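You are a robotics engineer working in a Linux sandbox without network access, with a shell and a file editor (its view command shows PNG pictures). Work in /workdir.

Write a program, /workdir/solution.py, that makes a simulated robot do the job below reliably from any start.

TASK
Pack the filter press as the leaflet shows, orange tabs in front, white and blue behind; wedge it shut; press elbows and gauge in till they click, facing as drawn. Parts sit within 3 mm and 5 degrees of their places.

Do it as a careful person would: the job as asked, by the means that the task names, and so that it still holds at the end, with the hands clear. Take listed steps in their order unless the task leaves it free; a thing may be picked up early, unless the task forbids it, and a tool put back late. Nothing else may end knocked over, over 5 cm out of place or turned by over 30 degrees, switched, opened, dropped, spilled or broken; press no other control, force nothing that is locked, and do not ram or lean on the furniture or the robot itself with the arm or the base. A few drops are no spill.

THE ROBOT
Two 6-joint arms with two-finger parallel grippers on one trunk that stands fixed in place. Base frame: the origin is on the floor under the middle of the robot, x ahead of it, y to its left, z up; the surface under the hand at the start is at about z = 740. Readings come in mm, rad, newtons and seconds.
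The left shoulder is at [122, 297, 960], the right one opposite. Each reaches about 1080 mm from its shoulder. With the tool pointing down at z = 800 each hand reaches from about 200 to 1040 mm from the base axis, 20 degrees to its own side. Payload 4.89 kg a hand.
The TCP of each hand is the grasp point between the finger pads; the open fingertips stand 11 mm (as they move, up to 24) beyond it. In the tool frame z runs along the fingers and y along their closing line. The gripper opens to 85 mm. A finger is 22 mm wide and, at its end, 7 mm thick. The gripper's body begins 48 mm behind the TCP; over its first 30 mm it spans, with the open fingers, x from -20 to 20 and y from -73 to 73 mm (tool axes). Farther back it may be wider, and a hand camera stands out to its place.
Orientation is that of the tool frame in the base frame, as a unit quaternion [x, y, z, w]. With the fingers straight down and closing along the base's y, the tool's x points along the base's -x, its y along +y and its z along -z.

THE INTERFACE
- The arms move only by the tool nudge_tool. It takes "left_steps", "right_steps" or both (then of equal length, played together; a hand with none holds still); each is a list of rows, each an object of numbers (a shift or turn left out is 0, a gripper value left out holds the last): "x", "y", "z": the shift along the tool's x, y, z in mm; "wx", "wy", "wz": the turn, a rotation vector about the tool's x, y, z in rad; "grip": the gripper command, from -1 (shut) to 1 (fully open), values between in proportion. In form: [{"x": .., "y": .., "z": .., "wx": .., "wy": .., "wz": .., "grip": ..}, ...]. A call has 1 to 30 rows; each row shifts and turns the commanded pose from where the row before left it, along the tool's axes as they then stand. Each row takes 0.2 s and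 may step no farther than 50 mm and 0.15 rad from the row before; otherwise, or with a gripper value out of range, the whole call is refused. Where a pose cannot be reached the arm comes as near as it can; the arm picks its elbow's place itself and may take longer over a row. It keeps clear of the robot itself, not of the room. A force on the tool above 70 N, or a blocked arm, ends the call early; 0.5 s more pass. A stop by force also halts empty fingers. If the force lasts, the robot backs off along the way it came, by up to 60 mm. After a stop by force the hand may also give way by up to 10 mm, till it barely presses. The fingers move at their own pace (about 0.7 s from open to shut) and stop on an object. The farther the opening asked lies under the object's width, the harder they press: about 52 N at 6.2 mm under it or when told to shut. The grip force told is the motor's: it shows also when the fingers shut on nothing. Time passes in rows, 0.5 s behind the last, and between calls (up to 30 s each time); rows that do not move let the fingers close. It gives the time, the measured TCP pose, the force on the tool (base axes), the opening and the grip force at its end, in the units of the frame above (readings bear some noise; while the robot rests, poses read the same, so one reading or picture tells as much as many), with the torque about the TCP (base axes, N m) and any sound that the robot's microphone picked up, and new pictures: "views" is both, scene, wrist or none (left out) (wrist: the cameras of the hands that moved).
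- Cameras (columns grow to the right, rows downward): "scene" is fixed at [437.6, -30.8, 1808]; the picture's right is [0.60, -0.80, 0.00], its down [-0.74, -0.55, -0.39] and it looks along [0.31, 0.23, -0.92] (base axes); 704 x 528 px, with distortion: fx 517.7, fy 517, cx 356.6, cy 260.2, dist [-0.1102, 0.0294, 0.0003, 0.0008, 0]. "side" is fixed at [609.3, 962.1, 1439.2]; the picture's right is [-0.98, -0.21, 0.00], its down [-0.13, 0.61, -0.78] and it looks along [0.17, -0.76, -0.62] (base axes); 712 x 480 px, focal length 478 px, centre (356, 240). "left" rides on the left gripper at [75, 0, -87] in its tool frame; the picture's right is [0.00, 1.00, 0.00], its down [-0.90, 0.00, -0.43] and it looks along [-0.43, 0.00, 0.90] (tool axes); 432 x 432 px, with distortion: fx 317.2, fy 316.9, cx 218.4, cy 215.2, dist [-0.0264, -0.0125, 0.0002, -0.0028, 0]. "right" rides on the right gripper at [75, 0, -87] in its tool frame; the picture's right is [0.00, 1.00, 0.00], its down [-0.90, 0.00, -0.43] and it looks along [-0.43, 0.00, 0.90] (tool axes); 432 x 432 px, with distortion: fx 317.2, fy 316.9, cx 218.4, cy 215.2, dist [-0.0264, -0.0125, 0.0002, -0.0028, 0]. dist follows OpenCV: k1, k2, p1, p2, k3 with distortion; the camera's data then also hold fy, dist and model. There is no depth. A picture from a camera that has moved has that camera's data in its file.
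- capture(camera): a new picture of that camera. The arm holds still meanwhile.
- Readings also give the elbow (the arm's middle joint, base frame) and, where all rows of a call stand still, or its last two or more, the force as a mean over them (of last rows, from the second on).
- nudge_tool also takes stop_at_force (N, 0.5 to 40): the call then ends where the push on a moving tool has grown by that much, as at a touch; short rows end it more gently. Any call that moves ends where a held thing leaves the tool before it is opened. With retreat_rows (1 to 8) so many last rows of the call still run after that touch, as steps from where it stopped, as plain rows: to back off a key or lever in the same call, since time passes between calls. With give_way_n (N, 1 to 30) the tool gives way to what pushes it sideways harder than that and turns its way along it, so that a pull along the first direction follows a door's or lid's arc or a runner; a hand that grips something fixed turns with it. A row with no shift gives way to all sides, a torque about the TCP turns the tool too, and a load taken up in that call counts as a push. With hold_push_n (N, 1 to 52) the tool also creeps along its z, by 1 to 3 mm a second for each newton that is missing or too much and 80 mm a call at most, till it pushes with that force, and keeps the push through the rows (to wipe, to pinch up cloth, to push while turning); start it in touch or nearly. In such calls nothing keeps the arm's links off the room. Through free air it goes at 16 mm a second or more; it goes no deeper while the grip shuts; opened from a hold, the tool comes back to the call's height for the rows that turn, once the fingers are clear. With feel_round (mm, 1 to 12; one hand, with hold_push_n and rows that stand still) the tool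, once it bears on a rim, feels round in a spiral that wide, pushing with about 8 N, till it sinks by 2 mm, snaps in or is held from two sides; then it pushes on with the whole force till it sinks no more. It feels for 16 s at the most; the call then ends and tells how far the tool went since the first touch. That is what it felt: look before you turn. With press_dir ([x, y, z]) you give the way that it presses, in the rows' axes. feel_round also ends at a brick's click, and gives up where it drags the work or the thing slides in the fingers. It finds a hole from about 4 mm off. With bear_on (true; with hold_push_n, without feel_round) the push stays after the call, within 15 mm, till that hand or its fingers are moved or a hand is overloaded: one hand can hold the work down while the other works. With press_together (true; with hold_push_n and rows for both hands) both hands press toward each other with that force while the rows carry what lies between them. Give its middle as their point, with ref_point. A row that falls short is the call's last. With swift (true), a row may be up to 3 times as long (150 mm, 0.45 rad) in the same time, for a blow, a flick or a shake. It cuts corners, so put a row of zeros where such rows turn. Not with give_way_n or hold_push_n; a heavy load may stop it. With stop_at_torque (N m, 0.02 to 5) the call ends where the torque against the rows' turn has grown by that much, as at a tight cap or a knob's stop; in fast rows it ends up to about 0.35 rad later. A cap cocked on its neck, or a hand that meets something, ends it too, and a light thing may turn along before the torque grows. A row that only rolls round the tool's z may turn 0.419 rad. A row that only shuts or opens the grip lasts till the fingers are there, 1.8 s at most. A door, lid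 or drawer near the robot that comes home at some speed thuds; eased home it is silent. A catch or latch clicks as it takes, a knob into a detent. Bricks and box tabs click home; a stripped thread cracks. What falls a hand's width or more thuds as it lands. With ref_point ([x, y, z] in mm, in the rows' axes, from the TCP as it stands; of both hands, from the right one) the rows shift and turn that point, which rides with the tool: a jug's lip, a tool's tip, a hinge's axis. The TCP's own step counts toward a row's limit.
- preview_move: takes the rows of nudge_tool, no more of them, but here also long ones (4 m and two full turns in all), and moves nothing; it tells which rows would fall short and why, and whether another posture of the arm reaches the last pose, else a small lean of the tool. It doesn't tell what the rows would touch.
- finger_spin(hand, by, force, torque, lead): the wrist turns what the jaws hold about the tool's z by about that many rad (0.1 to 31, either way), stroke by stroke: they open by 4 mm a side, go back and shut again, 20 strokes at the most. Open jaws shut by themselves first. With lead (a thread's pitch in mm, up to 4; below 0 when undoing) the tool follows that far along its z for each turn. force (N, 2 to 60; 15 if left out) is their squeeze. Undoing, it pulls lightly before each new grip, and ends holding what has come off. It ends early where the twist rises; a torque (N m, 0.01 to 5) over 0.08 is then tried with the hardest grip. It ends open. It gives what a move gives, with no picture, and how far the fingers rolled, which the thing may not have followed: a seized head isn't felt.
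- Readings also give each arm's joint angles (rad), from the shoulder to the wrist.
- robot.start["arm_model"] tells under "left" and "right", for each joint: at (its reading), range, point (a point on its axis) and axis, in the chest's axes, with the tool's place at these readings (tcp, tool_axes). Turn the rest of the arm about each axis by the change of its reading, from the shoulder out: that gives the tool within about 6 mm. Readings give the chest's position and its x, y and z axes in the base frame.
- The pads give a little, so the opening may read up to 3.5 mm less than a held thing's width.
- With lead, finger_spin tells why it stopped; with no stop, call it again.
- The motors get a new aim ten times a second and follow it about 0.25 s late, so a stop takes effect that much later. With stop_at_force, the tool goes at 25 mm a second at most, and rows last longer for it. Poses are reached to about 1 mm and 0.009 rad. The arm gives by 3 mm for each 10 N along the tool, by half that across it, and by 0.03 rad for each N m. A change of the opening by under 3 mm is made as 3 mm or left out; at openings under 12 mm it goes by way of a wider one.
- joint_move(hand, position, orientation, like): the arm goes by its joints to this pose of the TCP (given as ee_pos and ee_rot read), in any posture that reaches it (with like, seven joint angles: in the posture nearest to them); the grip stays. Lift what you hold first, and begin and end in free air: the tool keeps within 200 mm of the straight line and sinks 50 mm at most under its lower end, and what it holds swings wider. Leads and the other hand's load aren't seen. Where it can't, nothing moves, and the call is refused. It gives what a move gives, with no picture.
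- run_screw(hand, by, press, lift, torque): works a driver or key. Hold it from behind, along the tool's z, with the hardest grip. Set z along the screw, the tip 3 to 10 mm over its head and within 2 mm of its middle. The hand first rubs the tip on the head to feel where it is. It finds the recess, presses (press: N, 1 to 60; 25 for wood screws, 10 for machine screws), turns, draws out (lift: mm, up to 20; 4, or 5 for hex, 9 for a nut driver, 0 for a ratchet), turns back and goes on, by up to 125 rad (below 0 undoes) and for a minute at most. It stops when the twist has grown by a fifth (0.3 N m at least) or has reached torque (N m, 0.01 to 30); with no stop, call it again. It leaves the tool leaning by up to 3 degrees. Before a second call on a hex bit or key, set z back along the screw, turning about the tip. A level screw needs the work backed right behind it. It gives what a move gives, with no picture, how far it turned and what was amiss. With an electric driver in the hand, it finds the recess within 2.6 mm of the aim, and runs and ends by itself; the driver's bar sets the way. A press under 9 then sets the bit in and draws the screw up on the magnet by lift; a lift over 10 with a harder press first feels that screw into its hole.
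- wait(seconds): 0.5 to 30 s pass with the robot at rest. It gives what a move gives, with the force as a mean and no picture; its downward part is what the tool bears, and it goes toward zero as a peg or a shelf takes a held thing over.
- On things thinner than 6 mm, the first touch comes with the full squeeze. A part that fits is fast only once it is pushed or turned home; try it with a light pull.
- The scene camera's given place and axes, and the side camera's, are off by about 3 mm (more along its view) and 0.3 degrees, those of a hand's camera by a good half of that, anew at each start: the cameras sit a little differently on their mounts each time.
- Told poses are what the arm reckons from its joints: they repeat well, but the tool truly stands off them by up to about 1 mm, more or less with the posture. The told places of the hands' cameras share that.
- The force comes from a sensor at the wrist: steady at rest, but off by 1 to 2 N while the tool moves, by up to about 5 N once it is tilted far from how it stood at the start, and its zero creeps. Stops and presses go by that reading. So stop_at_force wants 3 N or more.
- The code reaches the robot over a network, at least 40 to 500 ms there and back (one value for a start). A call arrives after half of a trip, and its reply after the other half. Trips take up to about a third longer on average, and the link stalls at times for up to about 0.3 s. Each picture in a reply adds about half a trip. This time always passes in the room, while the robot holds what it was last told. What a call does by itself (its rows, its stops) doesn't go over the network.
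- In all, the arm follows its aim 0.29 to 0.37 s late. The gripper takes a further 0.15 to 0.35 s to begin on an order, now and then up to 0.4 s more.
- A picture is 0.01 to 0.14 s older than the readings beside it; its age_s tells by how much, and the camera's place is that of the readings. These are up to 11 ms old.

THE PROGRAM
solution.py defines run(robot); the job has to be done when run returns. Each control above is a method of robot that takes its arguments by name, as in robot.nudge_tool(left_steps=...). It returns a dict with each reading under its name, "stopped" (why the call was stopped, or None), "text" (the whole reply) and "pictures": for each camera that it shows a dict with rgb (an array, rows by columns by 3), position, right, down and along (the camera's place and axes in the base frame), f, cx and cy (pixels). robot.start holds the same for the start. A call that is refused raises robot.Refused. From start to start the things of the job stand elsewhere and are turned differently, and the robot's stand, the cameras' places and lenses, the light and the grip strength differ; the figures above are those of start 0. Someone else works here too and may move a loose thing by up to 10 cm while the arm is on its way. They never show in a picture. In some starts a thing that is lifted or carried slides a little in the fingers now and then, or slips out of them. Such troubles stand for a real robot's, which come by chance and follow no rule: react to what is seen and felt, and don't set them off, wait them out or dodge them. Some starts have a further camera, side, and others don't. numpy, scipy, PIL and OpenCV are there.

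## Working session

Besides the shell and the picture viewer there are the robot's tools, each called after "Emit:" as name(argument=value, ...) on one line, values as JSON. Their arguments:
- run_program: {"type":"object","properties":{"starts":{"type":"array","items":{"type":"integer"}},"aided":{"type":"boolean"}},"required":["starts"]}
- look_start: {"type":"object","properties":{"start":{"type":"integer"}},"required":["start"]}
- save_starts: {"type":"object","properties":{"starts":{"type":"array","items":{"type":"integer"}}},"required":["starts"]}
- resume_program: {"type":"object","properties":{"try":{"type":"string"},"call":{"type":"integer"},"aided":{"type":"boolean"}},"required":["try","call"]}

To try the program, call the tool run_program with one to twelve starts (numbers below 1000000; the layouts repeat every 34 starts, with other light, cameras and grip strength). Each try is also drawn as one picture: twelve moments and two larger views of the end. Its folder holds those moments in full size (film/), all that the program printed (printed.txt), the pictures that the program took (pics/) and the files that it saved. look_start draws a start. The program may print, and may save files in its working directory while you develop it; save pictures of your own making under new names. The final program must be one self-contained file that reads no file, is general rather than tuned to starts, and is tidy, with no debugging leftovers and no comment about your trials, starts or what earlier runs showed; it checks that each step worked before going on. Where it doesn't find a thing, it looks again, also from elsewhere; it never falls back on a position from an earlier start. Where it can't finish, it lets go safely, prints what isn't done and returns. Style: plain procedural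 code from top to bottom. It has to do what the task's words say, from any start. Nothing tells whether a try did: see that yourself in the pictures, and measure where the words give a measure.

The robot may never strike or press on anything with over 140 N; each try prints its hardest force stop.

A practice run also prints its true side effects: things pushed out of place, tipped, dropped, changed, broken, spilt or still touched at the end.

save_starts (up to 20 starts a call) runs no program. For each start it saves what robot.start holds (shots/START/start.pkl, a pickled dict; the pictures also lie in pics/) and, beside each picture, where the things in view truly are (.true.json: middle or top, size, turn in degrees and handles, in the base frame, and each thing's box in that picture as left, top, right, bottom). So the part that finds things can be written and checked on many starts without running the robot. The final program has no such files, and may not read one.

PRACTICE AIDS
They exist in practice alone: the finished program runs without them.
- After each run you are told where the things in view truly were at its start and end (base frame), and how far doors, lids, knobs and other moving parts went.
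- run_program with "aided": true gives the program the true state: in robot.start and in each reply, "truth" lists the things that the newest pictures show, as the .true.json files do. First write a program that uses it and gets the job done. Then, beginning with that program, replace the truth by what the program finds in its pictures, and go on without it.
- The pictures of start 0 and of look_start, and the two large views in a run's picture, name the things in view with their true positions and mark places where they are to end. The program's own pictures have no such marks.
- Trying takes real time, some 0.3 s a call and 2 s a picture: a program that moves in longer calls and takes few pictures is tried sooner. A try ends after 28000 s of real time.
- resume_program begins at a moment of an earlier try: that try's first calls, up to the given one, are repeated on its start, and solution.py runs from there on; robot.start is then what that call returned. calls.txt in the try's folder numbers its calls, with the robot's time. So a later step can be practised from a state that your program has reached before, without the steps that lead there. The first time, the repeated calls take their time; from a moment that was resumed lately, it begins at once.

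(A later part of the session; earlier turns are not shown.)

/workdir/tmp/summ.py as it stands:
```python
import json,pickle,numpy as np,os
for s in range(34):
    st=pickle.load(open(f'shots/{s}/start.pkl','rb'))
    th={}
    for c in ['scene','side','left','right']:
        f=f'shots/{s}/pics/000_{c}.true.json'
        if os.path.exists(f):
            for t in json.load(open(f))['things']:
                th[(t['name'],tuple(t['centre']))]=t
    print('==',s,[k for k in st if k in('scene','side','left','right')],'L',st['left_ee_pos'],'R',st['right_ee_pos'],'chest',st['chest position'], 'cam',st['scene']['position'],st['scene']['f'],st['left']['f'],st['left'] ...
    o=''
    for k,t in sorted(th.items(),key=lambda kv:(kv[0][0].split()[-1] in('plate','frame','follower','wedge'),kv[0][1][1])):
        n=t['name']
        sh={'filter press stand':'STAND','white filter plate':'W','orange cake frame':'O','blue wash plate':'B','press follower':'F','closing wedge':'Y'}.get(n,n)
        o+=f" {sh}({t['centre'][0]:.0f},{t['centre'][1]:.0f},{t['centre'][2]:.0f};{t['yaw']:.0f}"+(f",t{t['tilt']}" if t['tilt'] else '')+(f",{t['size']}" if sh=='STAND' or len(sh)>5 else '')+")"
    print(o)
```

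```bash
cd /workdir; sed -i "s/\[k for k in st if k in('scene','side','left','right')\]/list(st['pictures'])/; s/st\['scene'\]/st['pictures']['scene']/g; s/st\['left'\]/st['pictures']['left']/g" tmp/summ.py; python3 tmp/summ.py
```

```text
== 0 ['scene', 'right', 'left', 'side'] L [480.0, 482.5, 1011.8] R [559.3, -34.5, 1083.2] chest [0.0, 0.0, 960.2] cam [ 437.6  -30.8 1808. ] 517.7 317.2 (432, 432, 3) (528, 704, 3)
 STAND(650,129,793;85,[310.0, 115.0, 106.0]) red feed elbow(895,173,747;86,t90,[38.0, 17.0, 36.0]) blue filtrate elbow(659,549,747;77,t90,[38.0, 17.0, 36.0]) Y(854,-228,812;-91) B(855,-190,812;-91) W(855,-152,812;-91) W(856,-114,812;89) B(857,-76,812;-91) B(858,-38,812;-91) W(858,0,812;-91) O(789,396,812;-92) O(790,434,812;-92) O(791,472,812;88) O(793,510,812;-92) O(794,548,812;-92) F(795,586,812;-92)
== 1 ['scene', 'right', 'left', 'side'] L [577.3, 324.4, 1093.9] R [569.0, -247.4, 1106.1] chest [-0.1, 0.0, 960.0] cam [ 531.7 -251.8 1870.3] 421.4 317.2 (432, 432, 3) (528, 704, 3)
 STAND(730,-33,793;-42,[310.0, 115.0, 106.0]) blue filtrate elbow(837,309,747;-143,t90,[38.0, 17.0, 36.0]) red feed elbow(745,473,747;-6,t90,[38.0, 17.0, 36.0]) Y(815,-488,812;-75) B(805,-452,812;-75) W(796,-415,812;-75) W(786,-378,812;105) B(776,-342,812;-75) B(766,-305,812;-75) W(756,-268,812;-75) O(733,195,812;-89) O(732,233,812;-89) O(732,271,812;91) O(731,309,812;-89) O(731,347,812;-89) F(730,385,812;-89)
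== 2 ['scene', 'right', 'left', 'side'] L [505.2, 375.6, 1108.7] R [542.0, -140.8, 1085.2] chest [0.0, -0.1, 960.2] cam [ 435.8  -43.  1870.2] 527.2 317.2 (432, 432, 3) (528, 704, 3)
 STAND(762,50,793;-87,[310.0, 115.0, 106.0]) red feed elbow(571,380,747;-64,t90,[38.0, 17.0, 36.0]) blue filtrate elbow(778,576,747;-72,t90,[38.0, 17.0, 36.0]) Y(766,-385,812;-111) B(779,-349,812;-111) W(793,-314,812;-111) W(807,-279,812;69) B(821,-243,812;-111) B(835,-208,812;-111) W(848,-172,812;-111) O(826,272,812;-70) O(813,307,812;-70) O(799,343,812;110) O(786,379,812;-70) O(773,414,812;-70) F(760,450,812;-70)
== 3 ['scene', 'right', 'left', 'side'] L [588.7, 244.0, 1029.5] R [523.8, -199.9, 1100.9] chest [-0.1, 0.0, 959.9] cam [ 720.4  169.  2266.1] 582.7 317.2 (432, 432, 3) (528, 704, 3)
 STAND(489,-20,793;-90,[310.0, 115.0, 106.0]) blue filtrate elbow(644,88,747;-122,t90,[38.0, 17.0, 36.0]) red feed elbow(510,467,747;2,t90,[38.0, 17.0, 36.0]) Y(682,-474,812;-98) B(687,-437,812;-98) W(692,-399,812;-98) W(697,-361,812;82) B(702,-324,812;-98) B(707,-286,812;-98) W(712,-248,812;-98) O(699,167,812;-79) O(692,205,812;-79) O(684,242,812;101) O(677,279,812;-79) O(670,316,812;-79) F(662,354,812;-79)
== 4 ['scene', 'right', 'left', 'side'] L [606.5, 321.9, 1033.4] R [664.8, -294.5, 1043.8] chest [-0.1, -0.1, 959.8] cam [ 497.1  246.2 1819.5] 537.8 317.2 (432, 432, 3) (528, 704, 3)
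 red feed elbow(568,-105,747;68,t90,[38.0, 17.0, 36.0]) STAND(730,-79,793;-91,[310.0, 115.0, 106.0]) blue filtrate elbow(884,232,747;102,t90,[38.0, 17.0, 36.0]) Y(678,-518,812;-104) B(688,-481,812;-104) W(697,-444,812;-104) W(706,-407,812;76) B(716,-370,812;-104) B(725,-334,812;-104) W(735,-297,812;-104) O(746,196,812;-93) O(748,234,812;-93) O(750,272,812;87) O(752,310,812;-93) O(753,348,812;-93) F(755,386,812;-93)
== 5 ['scene', 'right', 'left', 'side'] L [657.0, 373.2, 1080.1] R [621.0, -220.3, 1054.8] chest [0.1, -0.1, 959.9] cam [ 301.2  175.5 1851.2] 522.8 317.2 (432, 432, 3) (528, 704, 3)
 STAND(638,-6,793;176,[310.0, 115.0, 106.0]) blue filtrate elbow(711,115,747;153,t90,[38.0, 17.0, 36.0]) red feed elbow(491,514,747;-76,t90,[38.0, 17.0, 36.0]) Y(625,-393,812;-92) B(626,-355,812;-92) W(627,-317,812;-92) W(629,-279,812;88) B(630,-241,812;-92) B(631,-203,812;-92) W(632,-165,812;-92) O(710,228,812;-87) O(708,266,812;-87) O(706,304,812;93) O(704,342,812;-87) O(702,379,812;-87) F(700,417,812;-87)
== 6 ['scene', 'right', 'left', 'side'] L [563.9, 388.5, 1071.9] R [620.3, -150.3, 1091.4] chest [-0.1, -0.1, 960.0] cam [ 333.6  117.5 1881.8] 579.8 317.2 (432, 432, 3) (528, 704, 3)
 STAND(589,42,793;-13,[310.0, 115.0, 106.0]) red feed elbow(539,211,747;161,t90,[38.0, 17.0, 36.0]) blue filtrate elbow(429,305,747;-154,t90,[38.0, 17.0, 36.0]) Y(564,-378,812;-88) B(563,-340,812;-88) W(561,-302,812;-88) W(560,-264,812;92) B(558,-226,812;-88) B(557,-188,812;-88) W(555,-150,812;-88) O(698,188,812;-80) O(692,226,812;-80) O(685,263,812;100) O(679,300,812;-80) O(673,338,812;-80) F(666,375,812;-80)
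== 7 ['scene', 'right', 'left', 'side'] L [512.4, 335.8, 1111.6] R [662.5, -209.9, 1011.2] chest [-0.1, -0.0, 960.1] cam [ 842.8   16.7 1877. ] 521.2 317.2 (432, 432, 3) (528, 704, 3)
 STAND(806,93,793;-88,[310.0, 115.0, 106.0]) blue filtrate elbow(580,372,747;-4,t90,[38.0, 17.0, 36.0]) red feed elbow(650,544,747;-75,t90,[38.0, 17.0, 36.0]) Y(640,-357,812;-113) B(655,-322,812;-113) W(669,-287,812;-113) W(684,-252,812;67) B(699,-217,812;-113) B(713,-181,812;-113) W(728,-146,812;-113) O(741,299,812;-92) O(742,337,812;-92) O(743,375,812;88) O(744,413,812;-92) O(745,451,812;-92) F(746,489,812;-92)
== 8 ['scene', 'right', 'left', 'side'] L [687.7, 339.6, 1061.3] R [551.4, -99.8, 1082.4] chest [-0.1, -0.0, 959.9] cam [ 445.6  -34.  1871.5] 531.4 317.2 (432, 432, 3) (528, 704, 3)
 STAND(693,42,793;161,[310.0, 115.0, 106.0]) red feed elbow(519,312,747;-23,t90,[38.0, 17.0, 36.0]) blue filtrate elbow(782,542,747;-47,t90,[38.0, 17.0, 36.0]) Y(776,-398,812;-90) B(776,-360,812;-90) W(776,-322,812;-90) W(776,-284,812;90) B(777,-246,812;-90) B(777,-208,812;-90) W(777,-170,812;-90) O(721,211,812;-83) O(717,248,812;-83) O(713,286,812;97) O(708,324,812;-83) O(704,362,812;-83) F(699,399,812;-83)
== 9 ['scene', 'right', 'left', 'side'] L [667.9, 438.4, 1062.2] R [646.6, -227.1, 1097.0] chest [0.2, 0.0, 960.0] cam [ 371.3  212.3 1862.1] 495.0 317.2 (432, 432, 3) (528, 704, 3)
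 blue filtrate elbow(596,90,747;69,t90,[38.0, 17.0, 36.0]) STAND(750,92,793;-85,[310.0, 115.0, 106.0]) red feed elbow(851,282,747;75,t90,[38.0, 17.0, 36.0]) Y(810,-384,812;-80) B(804,-347,812;-80) W(798,-309,812;-80) W(791,-272,812;100) B(785,-234,812;-80) B(778,-197,812;-80) W(772,-160,812;-80) O(747,302,812;-84) O(744,339,812;-84) O(740,377,812;96) O(736,415,812;-84) O(732,453,812;-84) F(728,491,812;-84)
== 10 ['scene', 'right', 'left', 'side'] L [665.9, 320.5, 1027.6] R [622.5, -260.5, 1012.9] chest [-0.0, -0.1, 960.0] cam [ 612.5  316.  1839.7] 397.2 317.2 (432, 432, 3) (528, 704, 3)
 STAND(770,-19,793;-91,[310.0, 115.0, 106.0]) blue filtrate elbow(930,28,747;-122,t90,[38.0, 17.0, 36.0]) red feed elbow(672,446,747;-31,t90,[38.0, 17.0, 36.0]) Y(720,-471,812;-91) B(721,-433,812;-91) W(722,-395,812;-91) W(722,-357,812;89) B(723,-319,812;-91) B(724,-281,812;-91) W(724,-243,812;-91) O(800,200,812;-89) O(800,238,812;-89) O(799,276,812;91) O(799,314,812;-89) O(798,352,812;-89) F(798,390,812;-89)
== 11 ['scene', 'right', 'left', 'side'] L [702.8, 260.7, 1020.3] R [546.2, -242.7, 1040.7] chest [0.0, -0.0, 960.0] cam [ 481.1 -346.  1844.5] 476.8 317.2 (432, 432, 3) (528, 704, 3)
 STAND(789,-115,793;-156,[310.0, 115.0, 106.0]) red feed elbow(891,61,747;-147,t90,[38.0, 17.0, 36.0]) blue filtrate elbow(656,357,747;39,t90,[38.0, 17.0, 36.0]) Y(864,-550,812;-79) B(857,-512,812;-79) W(850,-475,812;-79) W(843,-438,812;101) B(836,-400,812;-79) B(829,-363,812;-79) W(822,-325,812;-79) O(784,181,812;-97) O(789,219,812;-97) O(793,257,812;83) O(797,295,812;-97) O(802,332,812;-97) F(806,370,812;-97)
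== 12 ['scene', 'right', 'left', 'side'] L [598.8, 246.0, 1072.9] R [631.7, -348.1, 1024.2] chest [-0.1, -0.1, 960.0] cam [ 259.1  -72.6 1854.2] 511.5 317.2 (432, 432, 3) (528, 704, 3)
 blue filtrate elbow(516,-80,747;6,t90,[38.0, 17.0, 36.0]) STAND(691,-14,793;-84,[310.0, 115.0, 106.0]) red feed elbow(878,203,747;152,t90,[38.0, 17.0, 36.0]) Y(601,-473,812;-107) B(612,-436,812;-107) W(623,-400,812;-107) W(635,-364,812;73) B(646,-328,812;-107) B(658,-291,812;-107) W(669,-255,812;-107) O(653,224,812;-89) O(653,262,812;-89) O(652,300,812;91) O(651,338,812;-89) O(650,376,812;-89) F(650,414,812;-89)
== 13 ['scene', 'right', 'left', 'side'] L [675.4, 358.0, 1025.2] R [520.6, -207.2, 1083.5] chest [-0.2, -0.0, 959.8] cam [ 727.2  -84.6 1869.9] 479.1 317.2 (432, 432, 3) (528, 704, 3)
 STAND(733,29,793;127,[310.0, 115.0, 106.0]) red feed elbow(781,288,747;127,t90,[38.0, 17.0, 36.0]) blue filtrate elbow(523,292,747;-8,t90,[38.0, 17.0, 36.0]) Y(589,-396,812;-118) B(607,-362,812;-118) W(625,-329,812;-118) W(643,-295,812;62) B(660,-262,812;-118) B(678,-228,812;-118) W(696,-195,812;-118) O(699,246,812;-86) O(697,284,812;-86) O(694,322,812;94) O(691,360,812;-86) O(688,398,812;-86) F(685,435,812;-86)
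== 14 ['scene', 'right', 'left', 'side'] L [603.7, 249.1, 1072.4] R [519.4, -210.3, 1060.5] chest [-0.1, 0.1, 960.0] cam [ 675.4 -124.9 1865.7] 477.3 317.2 (432, 432, 3) (528, 704, 3)
 STAND(758,-113,793;17,[310.0, 115.0, 106.0]) blue filtrate elbow(737,37,747;5,t90,[38.0, 17.0, 36.0]) red feed elbow(629,53,747;-78,t90,[38.0, 17.0, 36.0]) Y(784,-516,812;-91) B(784,-478,812;-91) W(785,-440,812;-91) W(785,-402,812;89) B(786,-364,812;-91) B(786,-326,812;-91) W(787,-288,812;-91) O(750,192,812;-116) O(766,226,812;-116) O(783,261,812;64) O(799,295,812;-116) O(816,329,812;-116) F(832,363,812;-116)
== 15 ['scene', 'right', 'left', 'side'] L [559.0, 258.2, 1041.6] R [512.8, -225.7, 1085.9] chest [-0.0, -0.2, 959.9] cam [ 534.7   91.3 1883.3] 463.1 317.2 (432, 432, 3) (528, 704, 3)
 STAND(854,-19,793;-83,[310.0, 115.0, 106.0]) red feed elbow(672,-16,747;70,t90,[38.0, 17.0, 36.0]) blue filtrate elbow(673,74,747;60,t90,[38.0, 17.0, 36.0]) Y(672,-483,812;-97) B(676,-445,812;-97) W(681,-408,812;-97) W(685,-370,812;83) B(690,-332,812;-97) B(694,-295,812;-97) W(699,-257,812;-97) O(862,231,812;-89) O(861,268,812;-89) O(860,306,812;91) O(860,344,812;-89) O(859,382,812;-89) F(858,420,812;-89)
== 16 ['scene', 'right', 'left', 'side'] L [599.1, 249.8, 1099.5] R [536.7, -160.9, 1045.3] chest [-0.0, 0.1, 960.1] cam [ 701.2 -308.7 1840.9] 393.0 317.2 (432, 432, 3) (528, 704, 3)
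 red feed elbow(555,-28,747;-67,t90,[38.0, 17.0, 36.0]) STAND(749,-10,793;68,[310.0, 115.0, 106.0]) blue filtrate elbow(580,90,747;84,t90,[38.0, 17.0, 36.0]) Y(685,-449,812;-91) B(685,-411,812;-91) W(686,-373,812;-91) W(686,-335,812;89) B(687,-297,812;-91) B(687,-259,812;-91) W(687,-221,812;-91) O(745,250,812;-75) O(735,286,812;-75) O(725,323,812;105) O(715,360,812;-75) O(705,396,812;-75) F(695,433,812;-75)
== 17 ['scene', 'right', 'left', 'side'] L [558.3, -40.0, 1071.0] R [207.5, -920.6, 1102.4] chest [-0.1, 0.0, 960.0] cam [ 638.  -288.5 1946.1] 356.4 317.2 (432, 432, 3) (528, 704, 3)
 STAND(574,-458,793;-5,[310.0, 115.0, 106.0]) blue filtrate elbow(664,-148,747;119,t90,[38.0, 17.0, 36.0]) red feed elbow(848,-60,747;92,t90,[38.0, 17.0, 36.0]) Y(322,-841,812;-131) B(347,-812,812;-131) W(372,-783,812;-131) W(396,-754,812;49) B(421,-725,812;-131) B(446,-697,812;-131) W(471,-668,812;-131) O(757,-337,812;-142) O(787,-313,812;-142) O(817,-290,812;38) O(847,-267,812;-142) O(877,-243,812;-142) F(907,-220,812;-142)
== 18 ['scene', 'right', 'left', 'side'] L [623.2, 368.5, 1065.5] R [546.8, -122.5, 1095.5] chest [0.0, -0.1, 959.9] cam [ 534.9  -75.1 1849.3] 534.1 317.2 (432, 432, 3) (528, 704, 3)
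 STAND(716,93,793;-161,[310.0, 115.0, 106.0]) red feed elbow(897,475,747;11,t90,[38.0, 17.0, 36.0]) blue filtrate elbow(607,502,747;-135,t90,[38.0, 17.0, 36.0]) Y(733,-306,812;-81) B(727,-268,812;-81) W(722,-231,812;-81) W(716,-193,812;99) B(711,-156,812;-81) B(705,-118,812;-81) W(699,-80,812;-81) O(784,249,812;-89) O(784,287,812;-89) O(783,325,812;91) O(782,363,812;-89) O(781,401,812;-89) F(780,439,812;-89)
== 19 ['scene', 'right', 'left', 'side'] L [686.0, 413.5, 1048.6] R [529.2, -184.0, 1033.5] chest [-0.1, 0.0, 960.1] cam [ 746.7  -61.3 1852.7] 424.9 317.2 (432, 432, 3) (528, 704, 3)
 STAND(749,78,793;-90,[310.0, 115.0, 106.0]) blue filtrate elbow(857,212,747;132,t90,[38.0, 17.0, 36.0]) red feed elbow(854,409,747;-171,t90,[38.0, 17.0, 36.0]) Y(740,-365,812;-91) B(740,-327,812;-91) W(741,-289,812;-91) W(742,-251,812;89) B(743,-213,812;-91) B(744,-175,812;-91) W(745,-137,812;-91) O(728,303,812;-97) O(733,341,812;-97) O(737,379,812;83) O(741,417,812;-97) O(746,454,812;-97) F(750,492,812;-97)
== 20 ['scene', 'right', 'left', 'side'] L [701.2, 382.8, 1028.3] R [566.3, -185.3, 1012.9] chest [0.1, -0.1, 960.1] cam [ 504.2 -166.7 1922.9] 421.5 317.2 (432, 432, 3) (528, 704, 3)
 STAND(583,-102,793;-9,[310.0, 115.0, 106.0]) blue filtrate elbow(762,257,747;-127,t90,[38.0, 17.0, 36.0]) red feed elbow(746,469,747;149,t90,[38.0, 17.0, 36.0]) Y(683,-486,812;-76) B(674,-449,812;-76) W(664,-412,812;-76) W(655,-375,812;104) B(645,-339,812;-76) B(636,-302,812;-76) W(627,-265,812;-76) O(579,210,812;-96) O(583,247,812;-96) O(587,285,812;84) O(591,323,812;-96) O(595,361,812;-96) F(599,399,812;-96)
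== 21 ['scene', 'right', 'left', 'side'] L [641.4, 309.7, 1032.1] R [629.5, -206.6, 1022.9] chest [0.0, -0.1, 959.9] cam [ 559.5 -235.5 1844.7] 442.3 317.2 (432, 432, 3) (528, 704, 3)
 STAND(746,-22,793;-86,[310.0, 115.0, 106.0]) red feed elbow(907,-1,747;147,t90,[38.0, 17.0, 36.0]) blue filtrate elbow(630,53,747;162,t90,[38.0, 17.0, 36.0]) Y(736,-486,812;-116) B(753,-452,812;-116) W(770,-418,812;-116) W(787,-384,812;64) B(804,-350,812;-116) B(821,-316,812;-116) W(838,-282,812;-116) O(798,207,812;-105) O(808,243,812;-105) O(817,280,812;75) O(827,317,812;-105) O(836,354,812;-105) F(846,391,812;-105)
== 22 ['scene', 'right', 'left', 'side'] L [571.4, 361.9, 1072.0] R [526.3, -192.9, 1098.8] chest [-0.2, 0.1, 960.0] cam [ 446.8  273.6 1833.8] 507.5 317.2 (432, 432, 3) (528, 704, 3)
 STAND(753,72,793;-87,[310.0, 115.0, 106.0]) blue filtrate elbow(628,177,747;-59,t90,[38.0, 17.0, 36.0]) red feed elbow(577,318,747;-78,t90,[38.0, 17.0, 36.0]) Y(768,-389,812;-86) B(765,-351,812;-86) W(762,-313,812;-86) W(760,-275,812;94) B(757,-238,812;-86) B(754,-200,812;-86) W(751,-162,812;-86) O(782,344,812;-94) O(785,382,812;-94) O(787,420,812;86) O(789,458,812;-94) O(792,495,812;-94) F(794,533,812;-94)
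== 23 ['scene', 'right', 'left', 'side'] L [630.7, 430.8, 1057.4] R [587.2, -106.0, 1020.2] chest [0.1, 0.1, 960.1] cam [ 478.5  213.  1877. ] 545.8 317.2 (432, 432, 3) (528, 704, 3)
 STAND(740,77,793;-86,[310.0, 115.0, 106.0]) blue filtrate elbow(626,188,747;-101,t90,[38.0, 17.0, 36.0]) red feed elbow(767,597,747;86,t90,[38.0, 17.0, 36.0]) Y(779,-354,812;-89) B(778,-316,812;-89) W(778,-278,812;-89) W(777,-240,812;91) B(776,-202,812;-89) B(776,-164,812;-89) W(775,-126,812;-89) O(801,325,812;-84) O(798,363,812;-84) O(794,401,812;96) O(790,439,812;-84) O(787,476,812;-84) F(783,514,812;-84)
== 24 ['scene', 'right', 'left', 'side'] L [494.6, 263.2, 1099.3] R [625.0, -202.9, 1068.3] chest [0.1, 0.1, 960.0] cam [ 406.5  230.5 1894.9] 492.5 317.2 (432, 432, 3) (528, 704, 3)
 STAND(649,-31,793;-90,[310.0, 115.0, 106.0]) blue filtrate elbow(522,59,747;156,t90,[38.0, 17.0, 36.0]) red feed elbow(484,203,747;81,t90,[38.0, 17.0, 36.0]) Y(639,-459,812;-116) B(655,-425,812;-116) W(672,-391,812;-116) W(689,-357,812;64) B(705,-323,812;-116) B(722,-288,812;-116) W(739,-254,812;-116) O(743,204,812;-77) O(734,241,812;-77) O(726,278,812;103) O(717,315,812;-77) O(708,352,812;-77) F(700,389,812;-77)
== 25 ['scene', 'right', 'left', 'side'] L [639.0, 324.5, 1093.2] R [574.9, -191.7, 1102.8] chest [0.1, 0.1, 960.1] cam [ 427.4 -310.1 1838. ] 575.9 317.2 (432, 432, 3) (528, 704, 3)
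 STAND(647,-23,793;-89,[310.0, 115.0, 106.0]) blue filtrate elbow(527,61,747;149,t90,[38.0, 17.0, 36.0]) red feed elbow(530,422,747;118,t90,[38.0, 17.0, 36.0]) Y(680,-469,812;-106) B(690,-433,812;-106) W(701,-396,812;-106) W(712,-360,812;74) B(723,-323,812;-106) B(733,-287,812;-106) W(744,-250,812;-106) O(710,193,812;-76) O(701,230,812;-76) O(692,267,812;104) O(683,304,812;-76) O(674,341,812;-76) F(665,378,812;-76)
== 26 ['scene', 'right', 'left', 'side'] L [494.0, 264.3, 1100.3] R [535.7, -162.4, 1093.7] chest [-0.0, -0.1, 960.1] cam [ 447.5  -80.5 1868.4] 527.2 317.2 (432, 432, 3) (528, 704, 3)
 STAND(690,-92,793;12,[310.0, 115.0, 106.0]) blue filtrate elbow(914,293,747;160,t90,[38.0, 17.0, 36.0]) red feed elbow(602,437,747;-69,t90,[38.0, 17.0, 36.0]) Y(798,-448,812;-64) B(782,-414,812;-64) W(765,-380,812;-64) W(748,-346,812;116) B(731,-312,812;-64) B(715,-278,812;-64) W(698,-244,812;-64) O(714,171,812;-87) O(712,209,812;-87) O(710,247,812;93) O(707,285,812;-87) O(705,323,812;-87) F(703,361,812;-87)
== 27 ['scene', 'right', 'left', 'side'] L [630.8, 417.1, 1066.4] R [557.4, -53.8, 1087.1] chest [-0.1, 0.1, 960.0] cam [ 538.   -48.7 1859.5] 551.6 317.2 (432, 432, 3) (528, 704, 3)
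 STAND(793,64,793;178,[310.0, 115.0, 106.0]) red feed elbow(770,258,747;172,t90,[38.0, 17.0, 36.0]) blue filtrate elbow(735,515,747;-68,t90,[38.0, 17.0, 36.0]) Y(720,-284,812;-111) B(733,-248,812;-111) W(747,-213,812;-111) W(760,-177,812;69) B(774,-142,812;-111) B(787,-106,812;-111) W(800,-70,812;-111) O(873,304,812;-95) O(876,342,812;-95) O(879,379,812;85) O(883,417,812;-95) O(886,455,812;-95) F(889,493,812;-95)
== 28 ['scene', 'right', 'left', 'side'] L [666.1, 377.7, 1081.4] R [583.1, -208.1, 1038.3] chest [-0.1, -0.1, 960.0] cam [ 258.5 -311.3 2133.5] 640.9 317.2 (432, 432, 3) (528, 704, 3)
 STAND(727,-10,793;-92,[310.0, 115.0, 106.0]) red feed elbow(567,79,747;39,t90,[38.0, 17.0, 36.0]) blue filtrate elbow(553,400,747;9,t90,[38.0, 17.0, 36.0]) Y(755,-456,812;-93) B(757,-418,812;-93) W(759,-380,812;-93) W(761,-342,812;87) B(763,-304,812;-93) B(765,-266,812;-93) W(767,-228,812;-93) O(796,222,812;-61) O(778,255,812;-61) O(760,289,812;119) O(742,322,812;-61) O(724,356,812;-61) F(705,389,812;-61)
== 29 ['scene', 'right', 'left', 'side'] L [655.3, 327.1, 1042.0] R [549.1, -114.8, 1062.0] chest [-0.1, -0.1, 960.1] cam [ 790.8 -100.8 1834.5] 559.9 317.2 (432, 432, 3) (528, 704, 3)
 STAND(562,35,793;-92,[310.0, 115.0, 106.0]) blue filtrate elbow(408,35,747;15,t90,[38.0, 17.0, 36.0]) red feed elbow(505,415,747;-93,t90,[38.0, 17.0, 36.0]) Y(562,-413,812;-104) B(571,-377,812;-104) W(580,-340,812;-104) W(589,-303,812;76) B(598,-266,812;-104) B(607,-229,812;-104) W(616,-192,812;-104) O(602,275,812;-101) O(609,313,812;-101) O(616,350,812;79) O(623,387,812;-101) O(630,425,812;-101) F(637,462,812;-101)
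== 30 ['scene', 'right', 'left', 'side'] L [553.8, 442.9, 1057.1] R [544.8, -131.9, 1049.4] chest [0.1, -0.1, 960.1] cam [ 806.8  -44.2 1921.2] 459.4 317.2 (432, 432, 3) (528, 704, 3)
 STAND(829,76,793;-93,[310.0, 115.0, 106.0]) red feed elbow(709,155,747;-14,t90,[38.0, 17.0, 36.0]) blue filtrate elbow(629,393,747;90,t90,[38.0, 17.0, 36.0]) Y(770,-395,812;-91) B(770,-357,812;-91) W(771,-319,812;-91) W(771,-281,812;89) B(772,-243,812;-91) B(772,-205,812;-91) W(773,-167,812;-91) O(819,349,812;-106) O(830,386,812;-106) O(840,422,812;74) O(850,459,812;-106) O(860,495,812;-106) F(871,532,812;-106)
== 31 ['scene', 'right', 'left', 'side'] L [639.4, 473.2, 1071.0] R [558.5, -46.8, 1087.7] chest [-0.1, 0.1, 960.0] cam [ 923.2   69.1 1896.1] 508.6 317.2 (432, 432, 3) (528, 704, 3)
 STAND(713,179,793;-175,[310.0, 115.0, 106.0]) red feed elbow(579,386,747;95,t90,[38.0, 17.0, 36.0]) blue filtrate elbow(618,584,747;47,t90,[38.0, 17.0, 36.0]) Y(816,-330,812;-81) B(810,-292,812;-81) W(804,-255,812;-81) W(798,-217,812;99) B(792,-180,812;-81) B(786,-142,812;-81) W(780,-105,812;-81) O(820,358,812;-70) O(807,394,812;-70) O(793,430,812;110) O(780,465,812;-70) O(767,501,812;-70) F(754,537,812;-70)
== 32 ['scene', 'right', 'left', 'side'] L [530.5, 368.0, 1019.5] R [547.4, -118.6, 1027.9] chest [-0.1, -0.0, 960.0] cam [ 271.7 -212.5 2192. ] 640.9 317.2 (432, 432, 3) (528, 704, 3)
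 STAND(779,31,793;-96,[310.0, 115.0, 106.0]) red feed elbow(836,403,747;-95,t90,[38.0, 17.0, 36.0]) blue filtrate elbow(720,522,747;100,t90,[38.0, 17.0, 36.0]) Y(717,-442,812;-75) B(707,-405,812;-75) W(697,-368,812;-75) W(687,-332,812;105) B(677,-295,812;-75) B(667,-258,812;-75) W(657,-222,812;-75) O(753,250,812;-90) O(753,288,812;-90) O(753,326,812;90) O(753,364,812;-90) O(753,402,812;-90) F(753,440,812;-90)
== 33 ['scene', 'right', 'left', 'side'] L [669.7, 365.0, 1053.1] R [610.6, -185.3, 1008.4] chest [0.0, 0.2, 960.1] cam [ 994.5   29.9 1892.3] 511.1 317.2 (432, 432, 3) (528, 704, 3)
 STAND(755,25,793;-87,[310.0, 115.0, 106.0]) red feed elbow(807,286,747;76,t90,[38.0, 17.0, 36.0]) blue filtrate elbow(777,374,747;-55,t90,[38.0, 17.0, 36.0]) Y(698,-422,812;-88) B(696,-384,812;-88) W(695,-346,812;-88) W(693,-308,812;92) B(692,-270,812;-88) B(691,-232,812;-88) W(689,-194,812;-88) O(684,294,812;-91) O(685,332,812;-91) O(686,370,812;89) O(686,408,812;-91) O(687,446,812;-91) F(688,484,812;-91)
```

```bash
cd /workdir; cat > tmp/mont.py <<'E'
import sys,pickle,numpy as np,cv2
cam=sys.argv[1]; ss=[int(a) for a in sys.argv[3:]]
ims=[pickle.load(open(f'shots/{s}/start.pkl','rb'))['pictures'][cam]['rgb'] for s in ss]
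ims=[cv2.putText(i.copy(),str(s),(5,20),0,0.7,(255,255,0),2) for i,s in zip(ims,ss)]
n=2 if len(ims)<=4 else 3
while len(ims)%n: ims.append(ims[0]*0)
m=np.vstack([np.hstack(ims[i:i+n]) for i in range(0,len(ims),n)])
cv2.imwrite(sys.argv[2],m[...,::-1])
E
python3 tmp/mont.py scene tmp/m1.png 1 5 17 11
python3 - <<'E'
import pickle,cv2
p=pickle.load(open('/workdir/shots/0/start.pkl','rb'))['pictures']
cv2.imwrite('/workdir/tmp/a.png',cv2.resize(p['scene']['rgb'][40:290,340:580,::-1],None,fx=5,fy=5,interpolation=cv2.INTER_CUBIC))
E
```

```text
(no output)
```

View /workdir/tmp/m1.png

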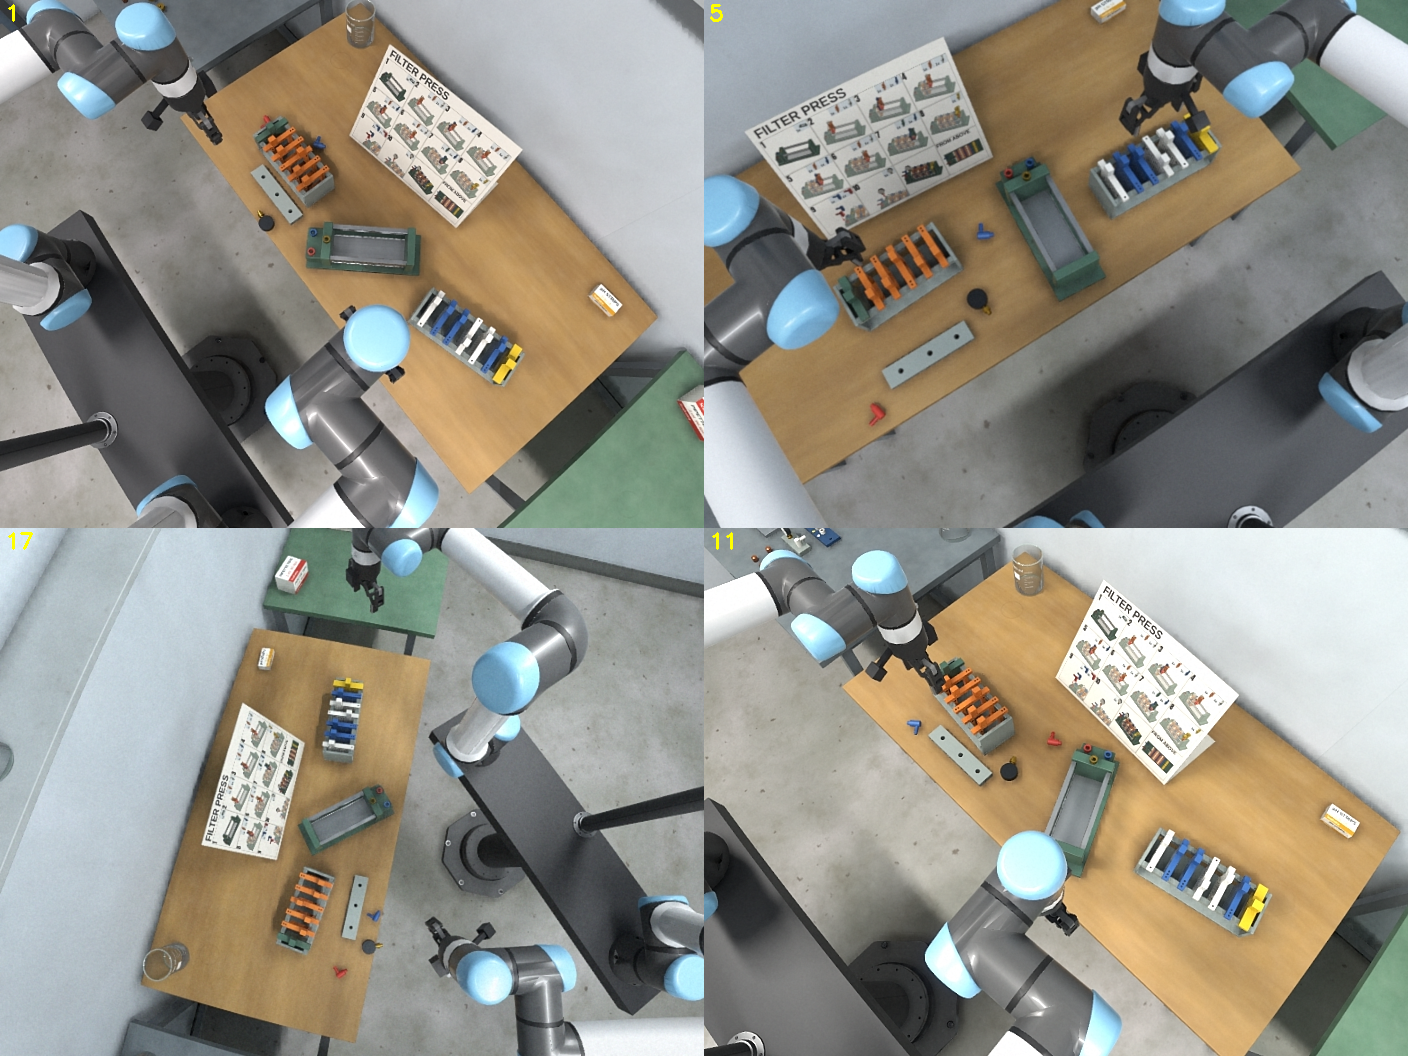

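View /workdir/tmp/a.png

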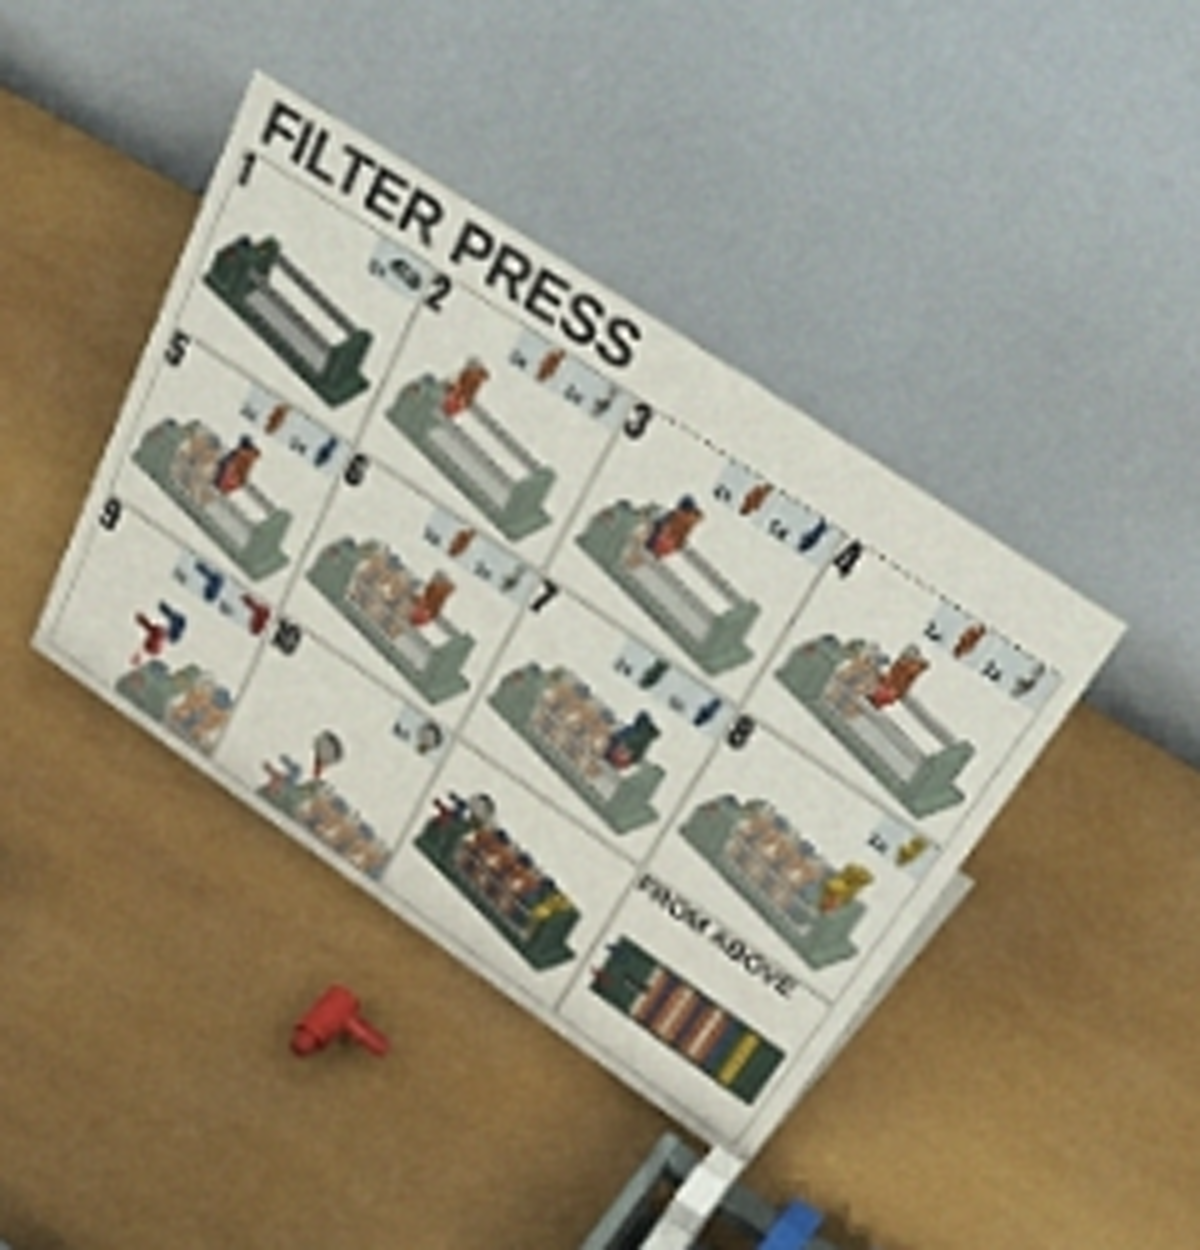

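```bash
cd /workdir; cat > tmp/cam.py <<'E'
import numpy as np, cv2, json, pickle
def axes(c): return np.array([c['right'],c['down'],c['along']],float)
def project(c,P):
    P=np.asarray(P,float); q=(P-np.asarray(c['position']))@axes(c).T
    x=q[...,0]/q[...,2]; y=q[...,1]/q[...,2]
    k1,k2,p1,p2,k3=c.get('dist',np.zeros(5)); r2=x*x+y*y; d=1+k1*r2+k2*r2*r2+k3*r2**3
    return np.stack([c['f']*(x*d+2*p1*x*y+p2*(r2+2*x*x))+c['cx'],c.get('fy',c['f'])*(y*d+p1*(r2+2*y*y)+2*p2*x*y)+c['cy']],-1)
def rays(c,uv):
    uv=np.asarray(uv,float); K=np.array([[c['f'],0,c['cx']],[0,c.get('fy',c['f']),c['cy']],[0,0,1]])
    n=cv2.undistortPoints(uv.reshape(-1,1,2),K,np.asarray(c.get('dist',np.zeros(5)),float)).reshape(uv.shape)
    return np.concatenate([n,np.ones(n.shape[:-1]+(1,))],-1)@axes(c)
def onz(c,uv,z):
    d=rays(c,uv); p=np.asarray(c['position']); return p+d*((z-p[2])/d[...,2:3])
def tri(obs):
    A=np.zeros((3,3));b=np.zeros(3)
    for c,uv in obs:
        d=rays(c,uv);d/=np.linalg.norm(d);M=np.eye(3)-np.outer(d,d);A+=M;b+=M@np.asarray(c['position'])
    return np.linalg.solve(A,b)
def start(s): return pickle.load(open(f'/workdir/shots/{s}/start.pkl','rb'))
E
cd tmp; python3 -c "
from cam import *
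p=start(0)['pictures']
print(onz(p['scene'],[[347,168],[487,270]],742))
print(tri([(p['scene'],[391,54]),(p['side'],[121,198])]),tri([(p['scene'],[565,165]),(p['side'],[243,100])]))
print('gauge',onz(p['left'],[[131,221],[165,227]],752),'bar',onz(p['left'],[[104,264],[155,264],[206,264]],755))
print('bar',tri([(p['left'],[206,264]),(p['side'],[404,377])]),tri([(p['left'],[104,264]),(p['side'],[414,318])]))
"
```

```text
[[982.29254555 403.29630639 742.        ]
 [955.30262183  -8.74643956 742.        ]]
[1133.28469659  396.79480456  998.04862764] [1096.4176527   -24.75868094 1003.86097407]
gauge [[578.94821287 375.51187798 752.        ]
 [587.2227322  416.54300867 752.        ]] bar [[640.13557683 333.76137091 755.        ]
 [639.98179842 400.19045913 755.        ]
 [639.9430334  466.41048374 755.        ]]
bar [636.18510727 468.2120741  756.69840027] [634.61163719 337.72119362 761.23566413]
```

```bash
cd /workdir; cat > tmp/lib.py <<'E'
import numpy as np, cv2, pickle
from scipy.spatial.transform import Rotation as Rot
S={}
def init(robot):
    S['robot']=robot; S['r']=robot.start; S['n']=0
    S['cmd']={h:pose(h) for h in ('left','right')}
def pose(h):
    r=S['r']; return np.array(r[h+'_ee_pos'],float),Rot.from_quat(r[h+'_ee_rot']).as_matrix()
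def down(yaw=0,tilt=0):
    return Rot.from_euler('z',yaw,degrees=True).as_matrix()@Rot.from_euler('y',-tilt,degrees=True).as_matrix()@np.diag([-1.,1,-1])
def rows_to(p0,R0,p1,R1,step=40,turn=0.13):
    w=Rot.from_matrix(R0.T@R1).as_rotvec()
    n=int(max(1,np.ceil(np.linalg.norm(p1-p0)/step),np.ceil(np.linalg.norm(w)/turn)))
    rows=[];R=R0
    for i in range(n):
        d=R.T@(p1-p0)/n
        rows.append(dict(x=d[0],y=d[1],z=d[2],wx=w[0]/n,wy=w[1]/n,wz=w[2]/n))
        R=R@Rot.from_rotvec(w/n).as_matrix()
    return [{k:float(v) for k,v in r.items()} for r in rows]
def move(h,p,R=None,grip=None,step=40,turn=0.13,quiet=False,**kw):
    p0,R0=S['cmd'][h]; p=np.array(p,float); R=R0 if R is None else R
    rows=rows_to(p0,R0,p,R,step,turn)
    if grip is not None: rows[0]['grip']=grip
    for i in range(0,len(rows),30):
        r=S['r']=S['robot'].nudge_tool(**{h+'_steps':rows[i:i+30]},**kw)
        if r['stopped']: break
    S['cmd'][h]=pose(h) if r['stopped'] else (p,R)
    q,Q=pose(h)
    if not quiet: print(h,'t',r['t'],'err',np.round(q-p,1),np.round(np.degrees(Rot.from_matrix(Q@R.T).as_rotvec()),2),'F',r[h+'_ft_force'],'w',r[h+'_width'],r['stopped'],r[h+'_joint angles'])
    return r
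def snap(cam,name):
    r=S['robot'].capture(camera=cam)
    pic=r['pictures'][cam]
    pickle.dump(dict(pic=pic,r={k:v for k,v in r.items() if k!='pictures'},last={k:v for k,v in S['r'].items() if k!='pictures'}),open(name+'.pkl','wb'))
    return pic
CAM=np.array([75,0,-87.]);ALONG=np.array([-0.4316,0,0.902])
def look(h,target,dist,yaw,tilt,name):
    R=down(yaw,tilt)
    p=np.array(target,float)-R@(CAM+ALONG*dist)
    move(h,p,R)
    return snap(h,name)
E
cat tmp/lib.py > solution.py; cat >> solution.py <<'E'
def run(robot):
    init(robot)
    bl=np.array([982,403,742.]);br=np.array([955,-9,742.]);up=np.array([146,-10,259.])
    r=move('right',[559,-330,1083]); print(r['text'])
    move('left',[600,300,1050],down(-4,20))
    look('left',(bl+br)/2+up*0.5,380,-4,25,'leaf_all')
    for j,v in enumerate([0.73,0.45,0.2]):
        us=[0.14,0.38,0.62,0.86]
        for i in (range(4) if j%2==0 else range(3,-1,-1)):
            look('left',bl+(br-bl)*us[i]+up*v,175,-4,25,f'leaf_{j}{i}')
    move('left',[700,200,1050],down(0,0))
    look('left',[650,129,800],330,0,-10,'stand_a')
    look('left',[640,20,820],200,0,-10,'stand_b')
    look('left',[660,240,820],200,0,-10,'stand_c')
    look('left',[610,390,750],200,0,-10,'gauge')
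    look('left',[659,549,750],170,0,-10,'blue')
    look('left',[790,490,830],230,0,-10,'rackL')
    move('left',[600,450,1050],down(0,0))
    look('right',[856,-114,830],250,0,-10,'rackR')
    look('right',[856,-200,830],200,90,10,'rackR2')
    look('right',[640,0,820],200,85,20,'stand_d')
    print(robot.capture(camera='scene')['text'])
E
```

```text
(no output)
```

Emit:
run_program(starts=[0], aided=true)

```text
start 0: the program ran to its end; ended at 62 s after 49 calls; force stops 0; side effects: none; picture: runs/003_start0/film.png
truly, at the start (base frame, mm): filter press stand middle [650.0, 129.0, 793.0], turned 85.0 degrees; white filter plate middle [855.0, -152.0, 812.0], turned -91.0 degrees; orange cake frame middle [789.0, 396.0, 812.0], turned -92.0 degrees; blue wash plate middle [855.0, -190.0, 812.0], turned -91.0 degrees; orange cake frame middle [790.0, 434.0, 812.0], turned -92.0 degrees; white filter plate middle [856.0, -114.0, 812.0], turned 89.0 degrees; orange cake frame middle [791.0, 472.0, 812.0], turned 88.0 degrees; blue wash plate middle [857.0, -76.0, 812.0], turned -91.0 degrees; orange cake frame middle [793.0, 510.0, 812.0], turned -92.0 degrees; white filter plate middle [858.0, 0.0, 812.0], turned -91.0 degrees; orange cake frame middle [794.0, 548.0, 812.0], turned -92.0 degrees; blue wash plate middle [858.0, -38.0, 812.0], turned -91.0 degrees; press follower middle [795.0, 586.0, 812.0], turned -92.0 degrees; closing wedge middle [854.0, -228.0, 812.0], turned -91.0 degrees; red feed elbow middle [895.0, 173.0, 747.0], turned 86.0 degrees; blue filtrate elbow middle [659.0, 549.0, 747.0], turned 77.0 degrees
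truly, at the end (base frame, mm): filter press stand middle [650.0, 129.0, 793.0], turned 85.0 degrees; white filter plate middle [855.0, -152.0, 812.0], turned -91.0 degrees; orange cake frame middle [789.0, 396.0, 812.0], turned -92.0 degrees; blue wash plate middle [855.0, -190.0, 812.0], turned -91.0 degrees; orange cake frame middle [790.0, 434.0, 812.0], turned -92.0 degrees; white filter plate middle [856.0, -114.0, 812.0], turned 89.0 degrees; orange cake frame middle [791.0, 472.0, 812.0], turned 88.0 degrees; blue wash plate middle [857.0, -76.0, 812.0], turned -91.0 degrees; orange cake frame middle [793.0, 510.0, 812.0], turned -92.0 degrees; white filter plate middle [858.0, 0.0, 812.0], turned -91.0 degrees; orange cake frame middle [794.0, 548.0, 812.0], turned -92.0 degrees; blue wash plate middle [858.0, -38.0, 812.0], turned -91.0 degrees; press follower middle [795.0, 586.0, 812.0], turned -92.0 degrees; closing wedge middle [854.0, -228.0, 812.0], turned -91.0 degrees; red feed elbow middle [895.0, 173.0, 747.0], turned 86.0 degrees; blue filtrate elbow middle [659.0, 549.0, 747.0], turned 77.0 degrees
None [0.07, 1.04, 0.0, 0.737, 2.231, 1.567, -0.002]
left t 18.5 err [  0.6 173.4  -1. ] [-0.29 -1.   -0.16] F [0.7, 0.7, 0.6] w 85.2 None [-0.049, 1.005, 0.0, 0.801, 2.257, 1.513, -0.108]
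left t 20.3 err [  0.9 173.2  -1.2] [-0.31 -0.89 -0.05] F [0.9, 0.5, 0.0] w 85.2 None [-0.166, 1.011, 0.0, 0.792, 2.243, 1.463, -0.215]
left t 22.2 err [  0.4 173.5  -1.1] [-0.39 -0.89 -0.19] F [1.2, 0.6, -0.7] w 85.2 None [-0.281, 1.051, 0.0, 0.71, 2.187, 1.415, -0.319]
left t 24.0 err [  1.8 173.2  -1.9] [-0.31 -1.   -0.05] F [0.9, 0.4, 0.1] w 85.2 None [-0.295, 1.004, 0.0, 0.977, 2.407, 1.41, -0.332]
left t 26.0 err [  1.9 173.   -2.4] [-0.17 -0.9  -0.14] F [1.3, 0.8, 0.3] w 85.2 None [-0.176, 0.974, 0.0, 1.042, 2.456, 1.463, -0.223]
left t 28.9 err [  1.7 174.2  -1.5] [-0.2  -0.9  -0.03] F [0.7, 0.9, 0.5] w 85.2 None [-0.056, 0.97, 0.0, 1.049, 2.468, 1.511, -0.113]
left t 30.8 err [  1.  173.9  -1.5] [-0.17 -0.9  -0.14] F [1.2, 1.2, 0.4] w 85.2 None [0.068, 0.997, 0.0, 0.997, 2.445, 1.567, -0.002]
left t 34.8 err [ -1.3 174.7  -7. ] [-0.34 -1.15 -0.23] F [0.5, 0.2, 0.2] w 85.2 None [-0.143, 0.328, 0.0, 1.445, 1.792, 1.562, -0.147]
left t 36.3 err [ -0.6 173.8  -8.4] [-0.25 -1.17 -0.21] F [-0.4, -0.2, 0.4] w 85.2 None [-0.03, 0.278, 0.0, 1.56, 1.684, 1.573, -0.033]
left t 39.3 err [  0.8 173.9  -7.6] [-0.25 -1.05 -0.21] F [-0.4, 0.2, 0.2] w 85.2 None [0.143, 0.489, 0.0, 1.545, 1.878, 1.545, 0.138]
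left t 41.8 err [  0.6 174.5  -7.4] [-0.47 -1.05 -0.07] F [-0.2, -0.4, 0.0] w 85.2 None [-0.204, 0.447, 0.0, 1.609, 1.901, 1.595, -0.204]
left t 44.0 err [  2.1 173.8  -9.1] [-0.47 -1.05 -0.07] F [-0.4, -0.4, 0.2] w 85.2 None [-0.459, 0.478, 0.0, 1.78, 2.117, 1.634, -0.459]
left t 46.3 err [  2.3 174.3  -8.3] [-0.47 -0.94 -0.07] F [-0.6, -0.3, 0.1] w 85.2 None [-0.625, 0.728, 0.0, 1.433, 2.03, 1.658, -0.621]
left t 48.6 err [ -0.2 174.4  -6.1] [-0.13 -1.05 -0.22] F [-0.8, -0.4, -0.2] w 85.2 None [-0.478, 0.799, 0.0, 0.916, 1.574, 1.639, -0.476]
left t 51.1 err [ -2.  174.6  -9.8] [-0.11 -0.92 -0.23] F [0.3, 0.2, 0.2] w 85.2 None [-0.602, 0.182, 0.0, 1.639, 1.833, 1.56, -0.606]
right t 54.7 err [-1.9 -0.6 -1. ] [-0.01 -0.24 -0.11] F [0.2, 0.6, -1.1] w 85.2 None [0.201, 1.223, 0.0, 0.031, 1.089, 1.538, 0.199]
right t 58.5 err [-0.6 -0.1 -0. ] [-0.01 -0.08 -0.01] F [0.0, 1.0, -0.6] w 85.2 None [0.021, 0.838, 0.0, 0.955, 1.798, 1.396, -1.55]
right t 61.4 err [-0.1 -0.1 -0.3] [-0.2  -0.02  0.06] F [0.6, 0.5, -1.4] w 85.2 None [0.269, 0.492, 0.0, 1.663, 2.281, 1.248, -1.196]
taken
```

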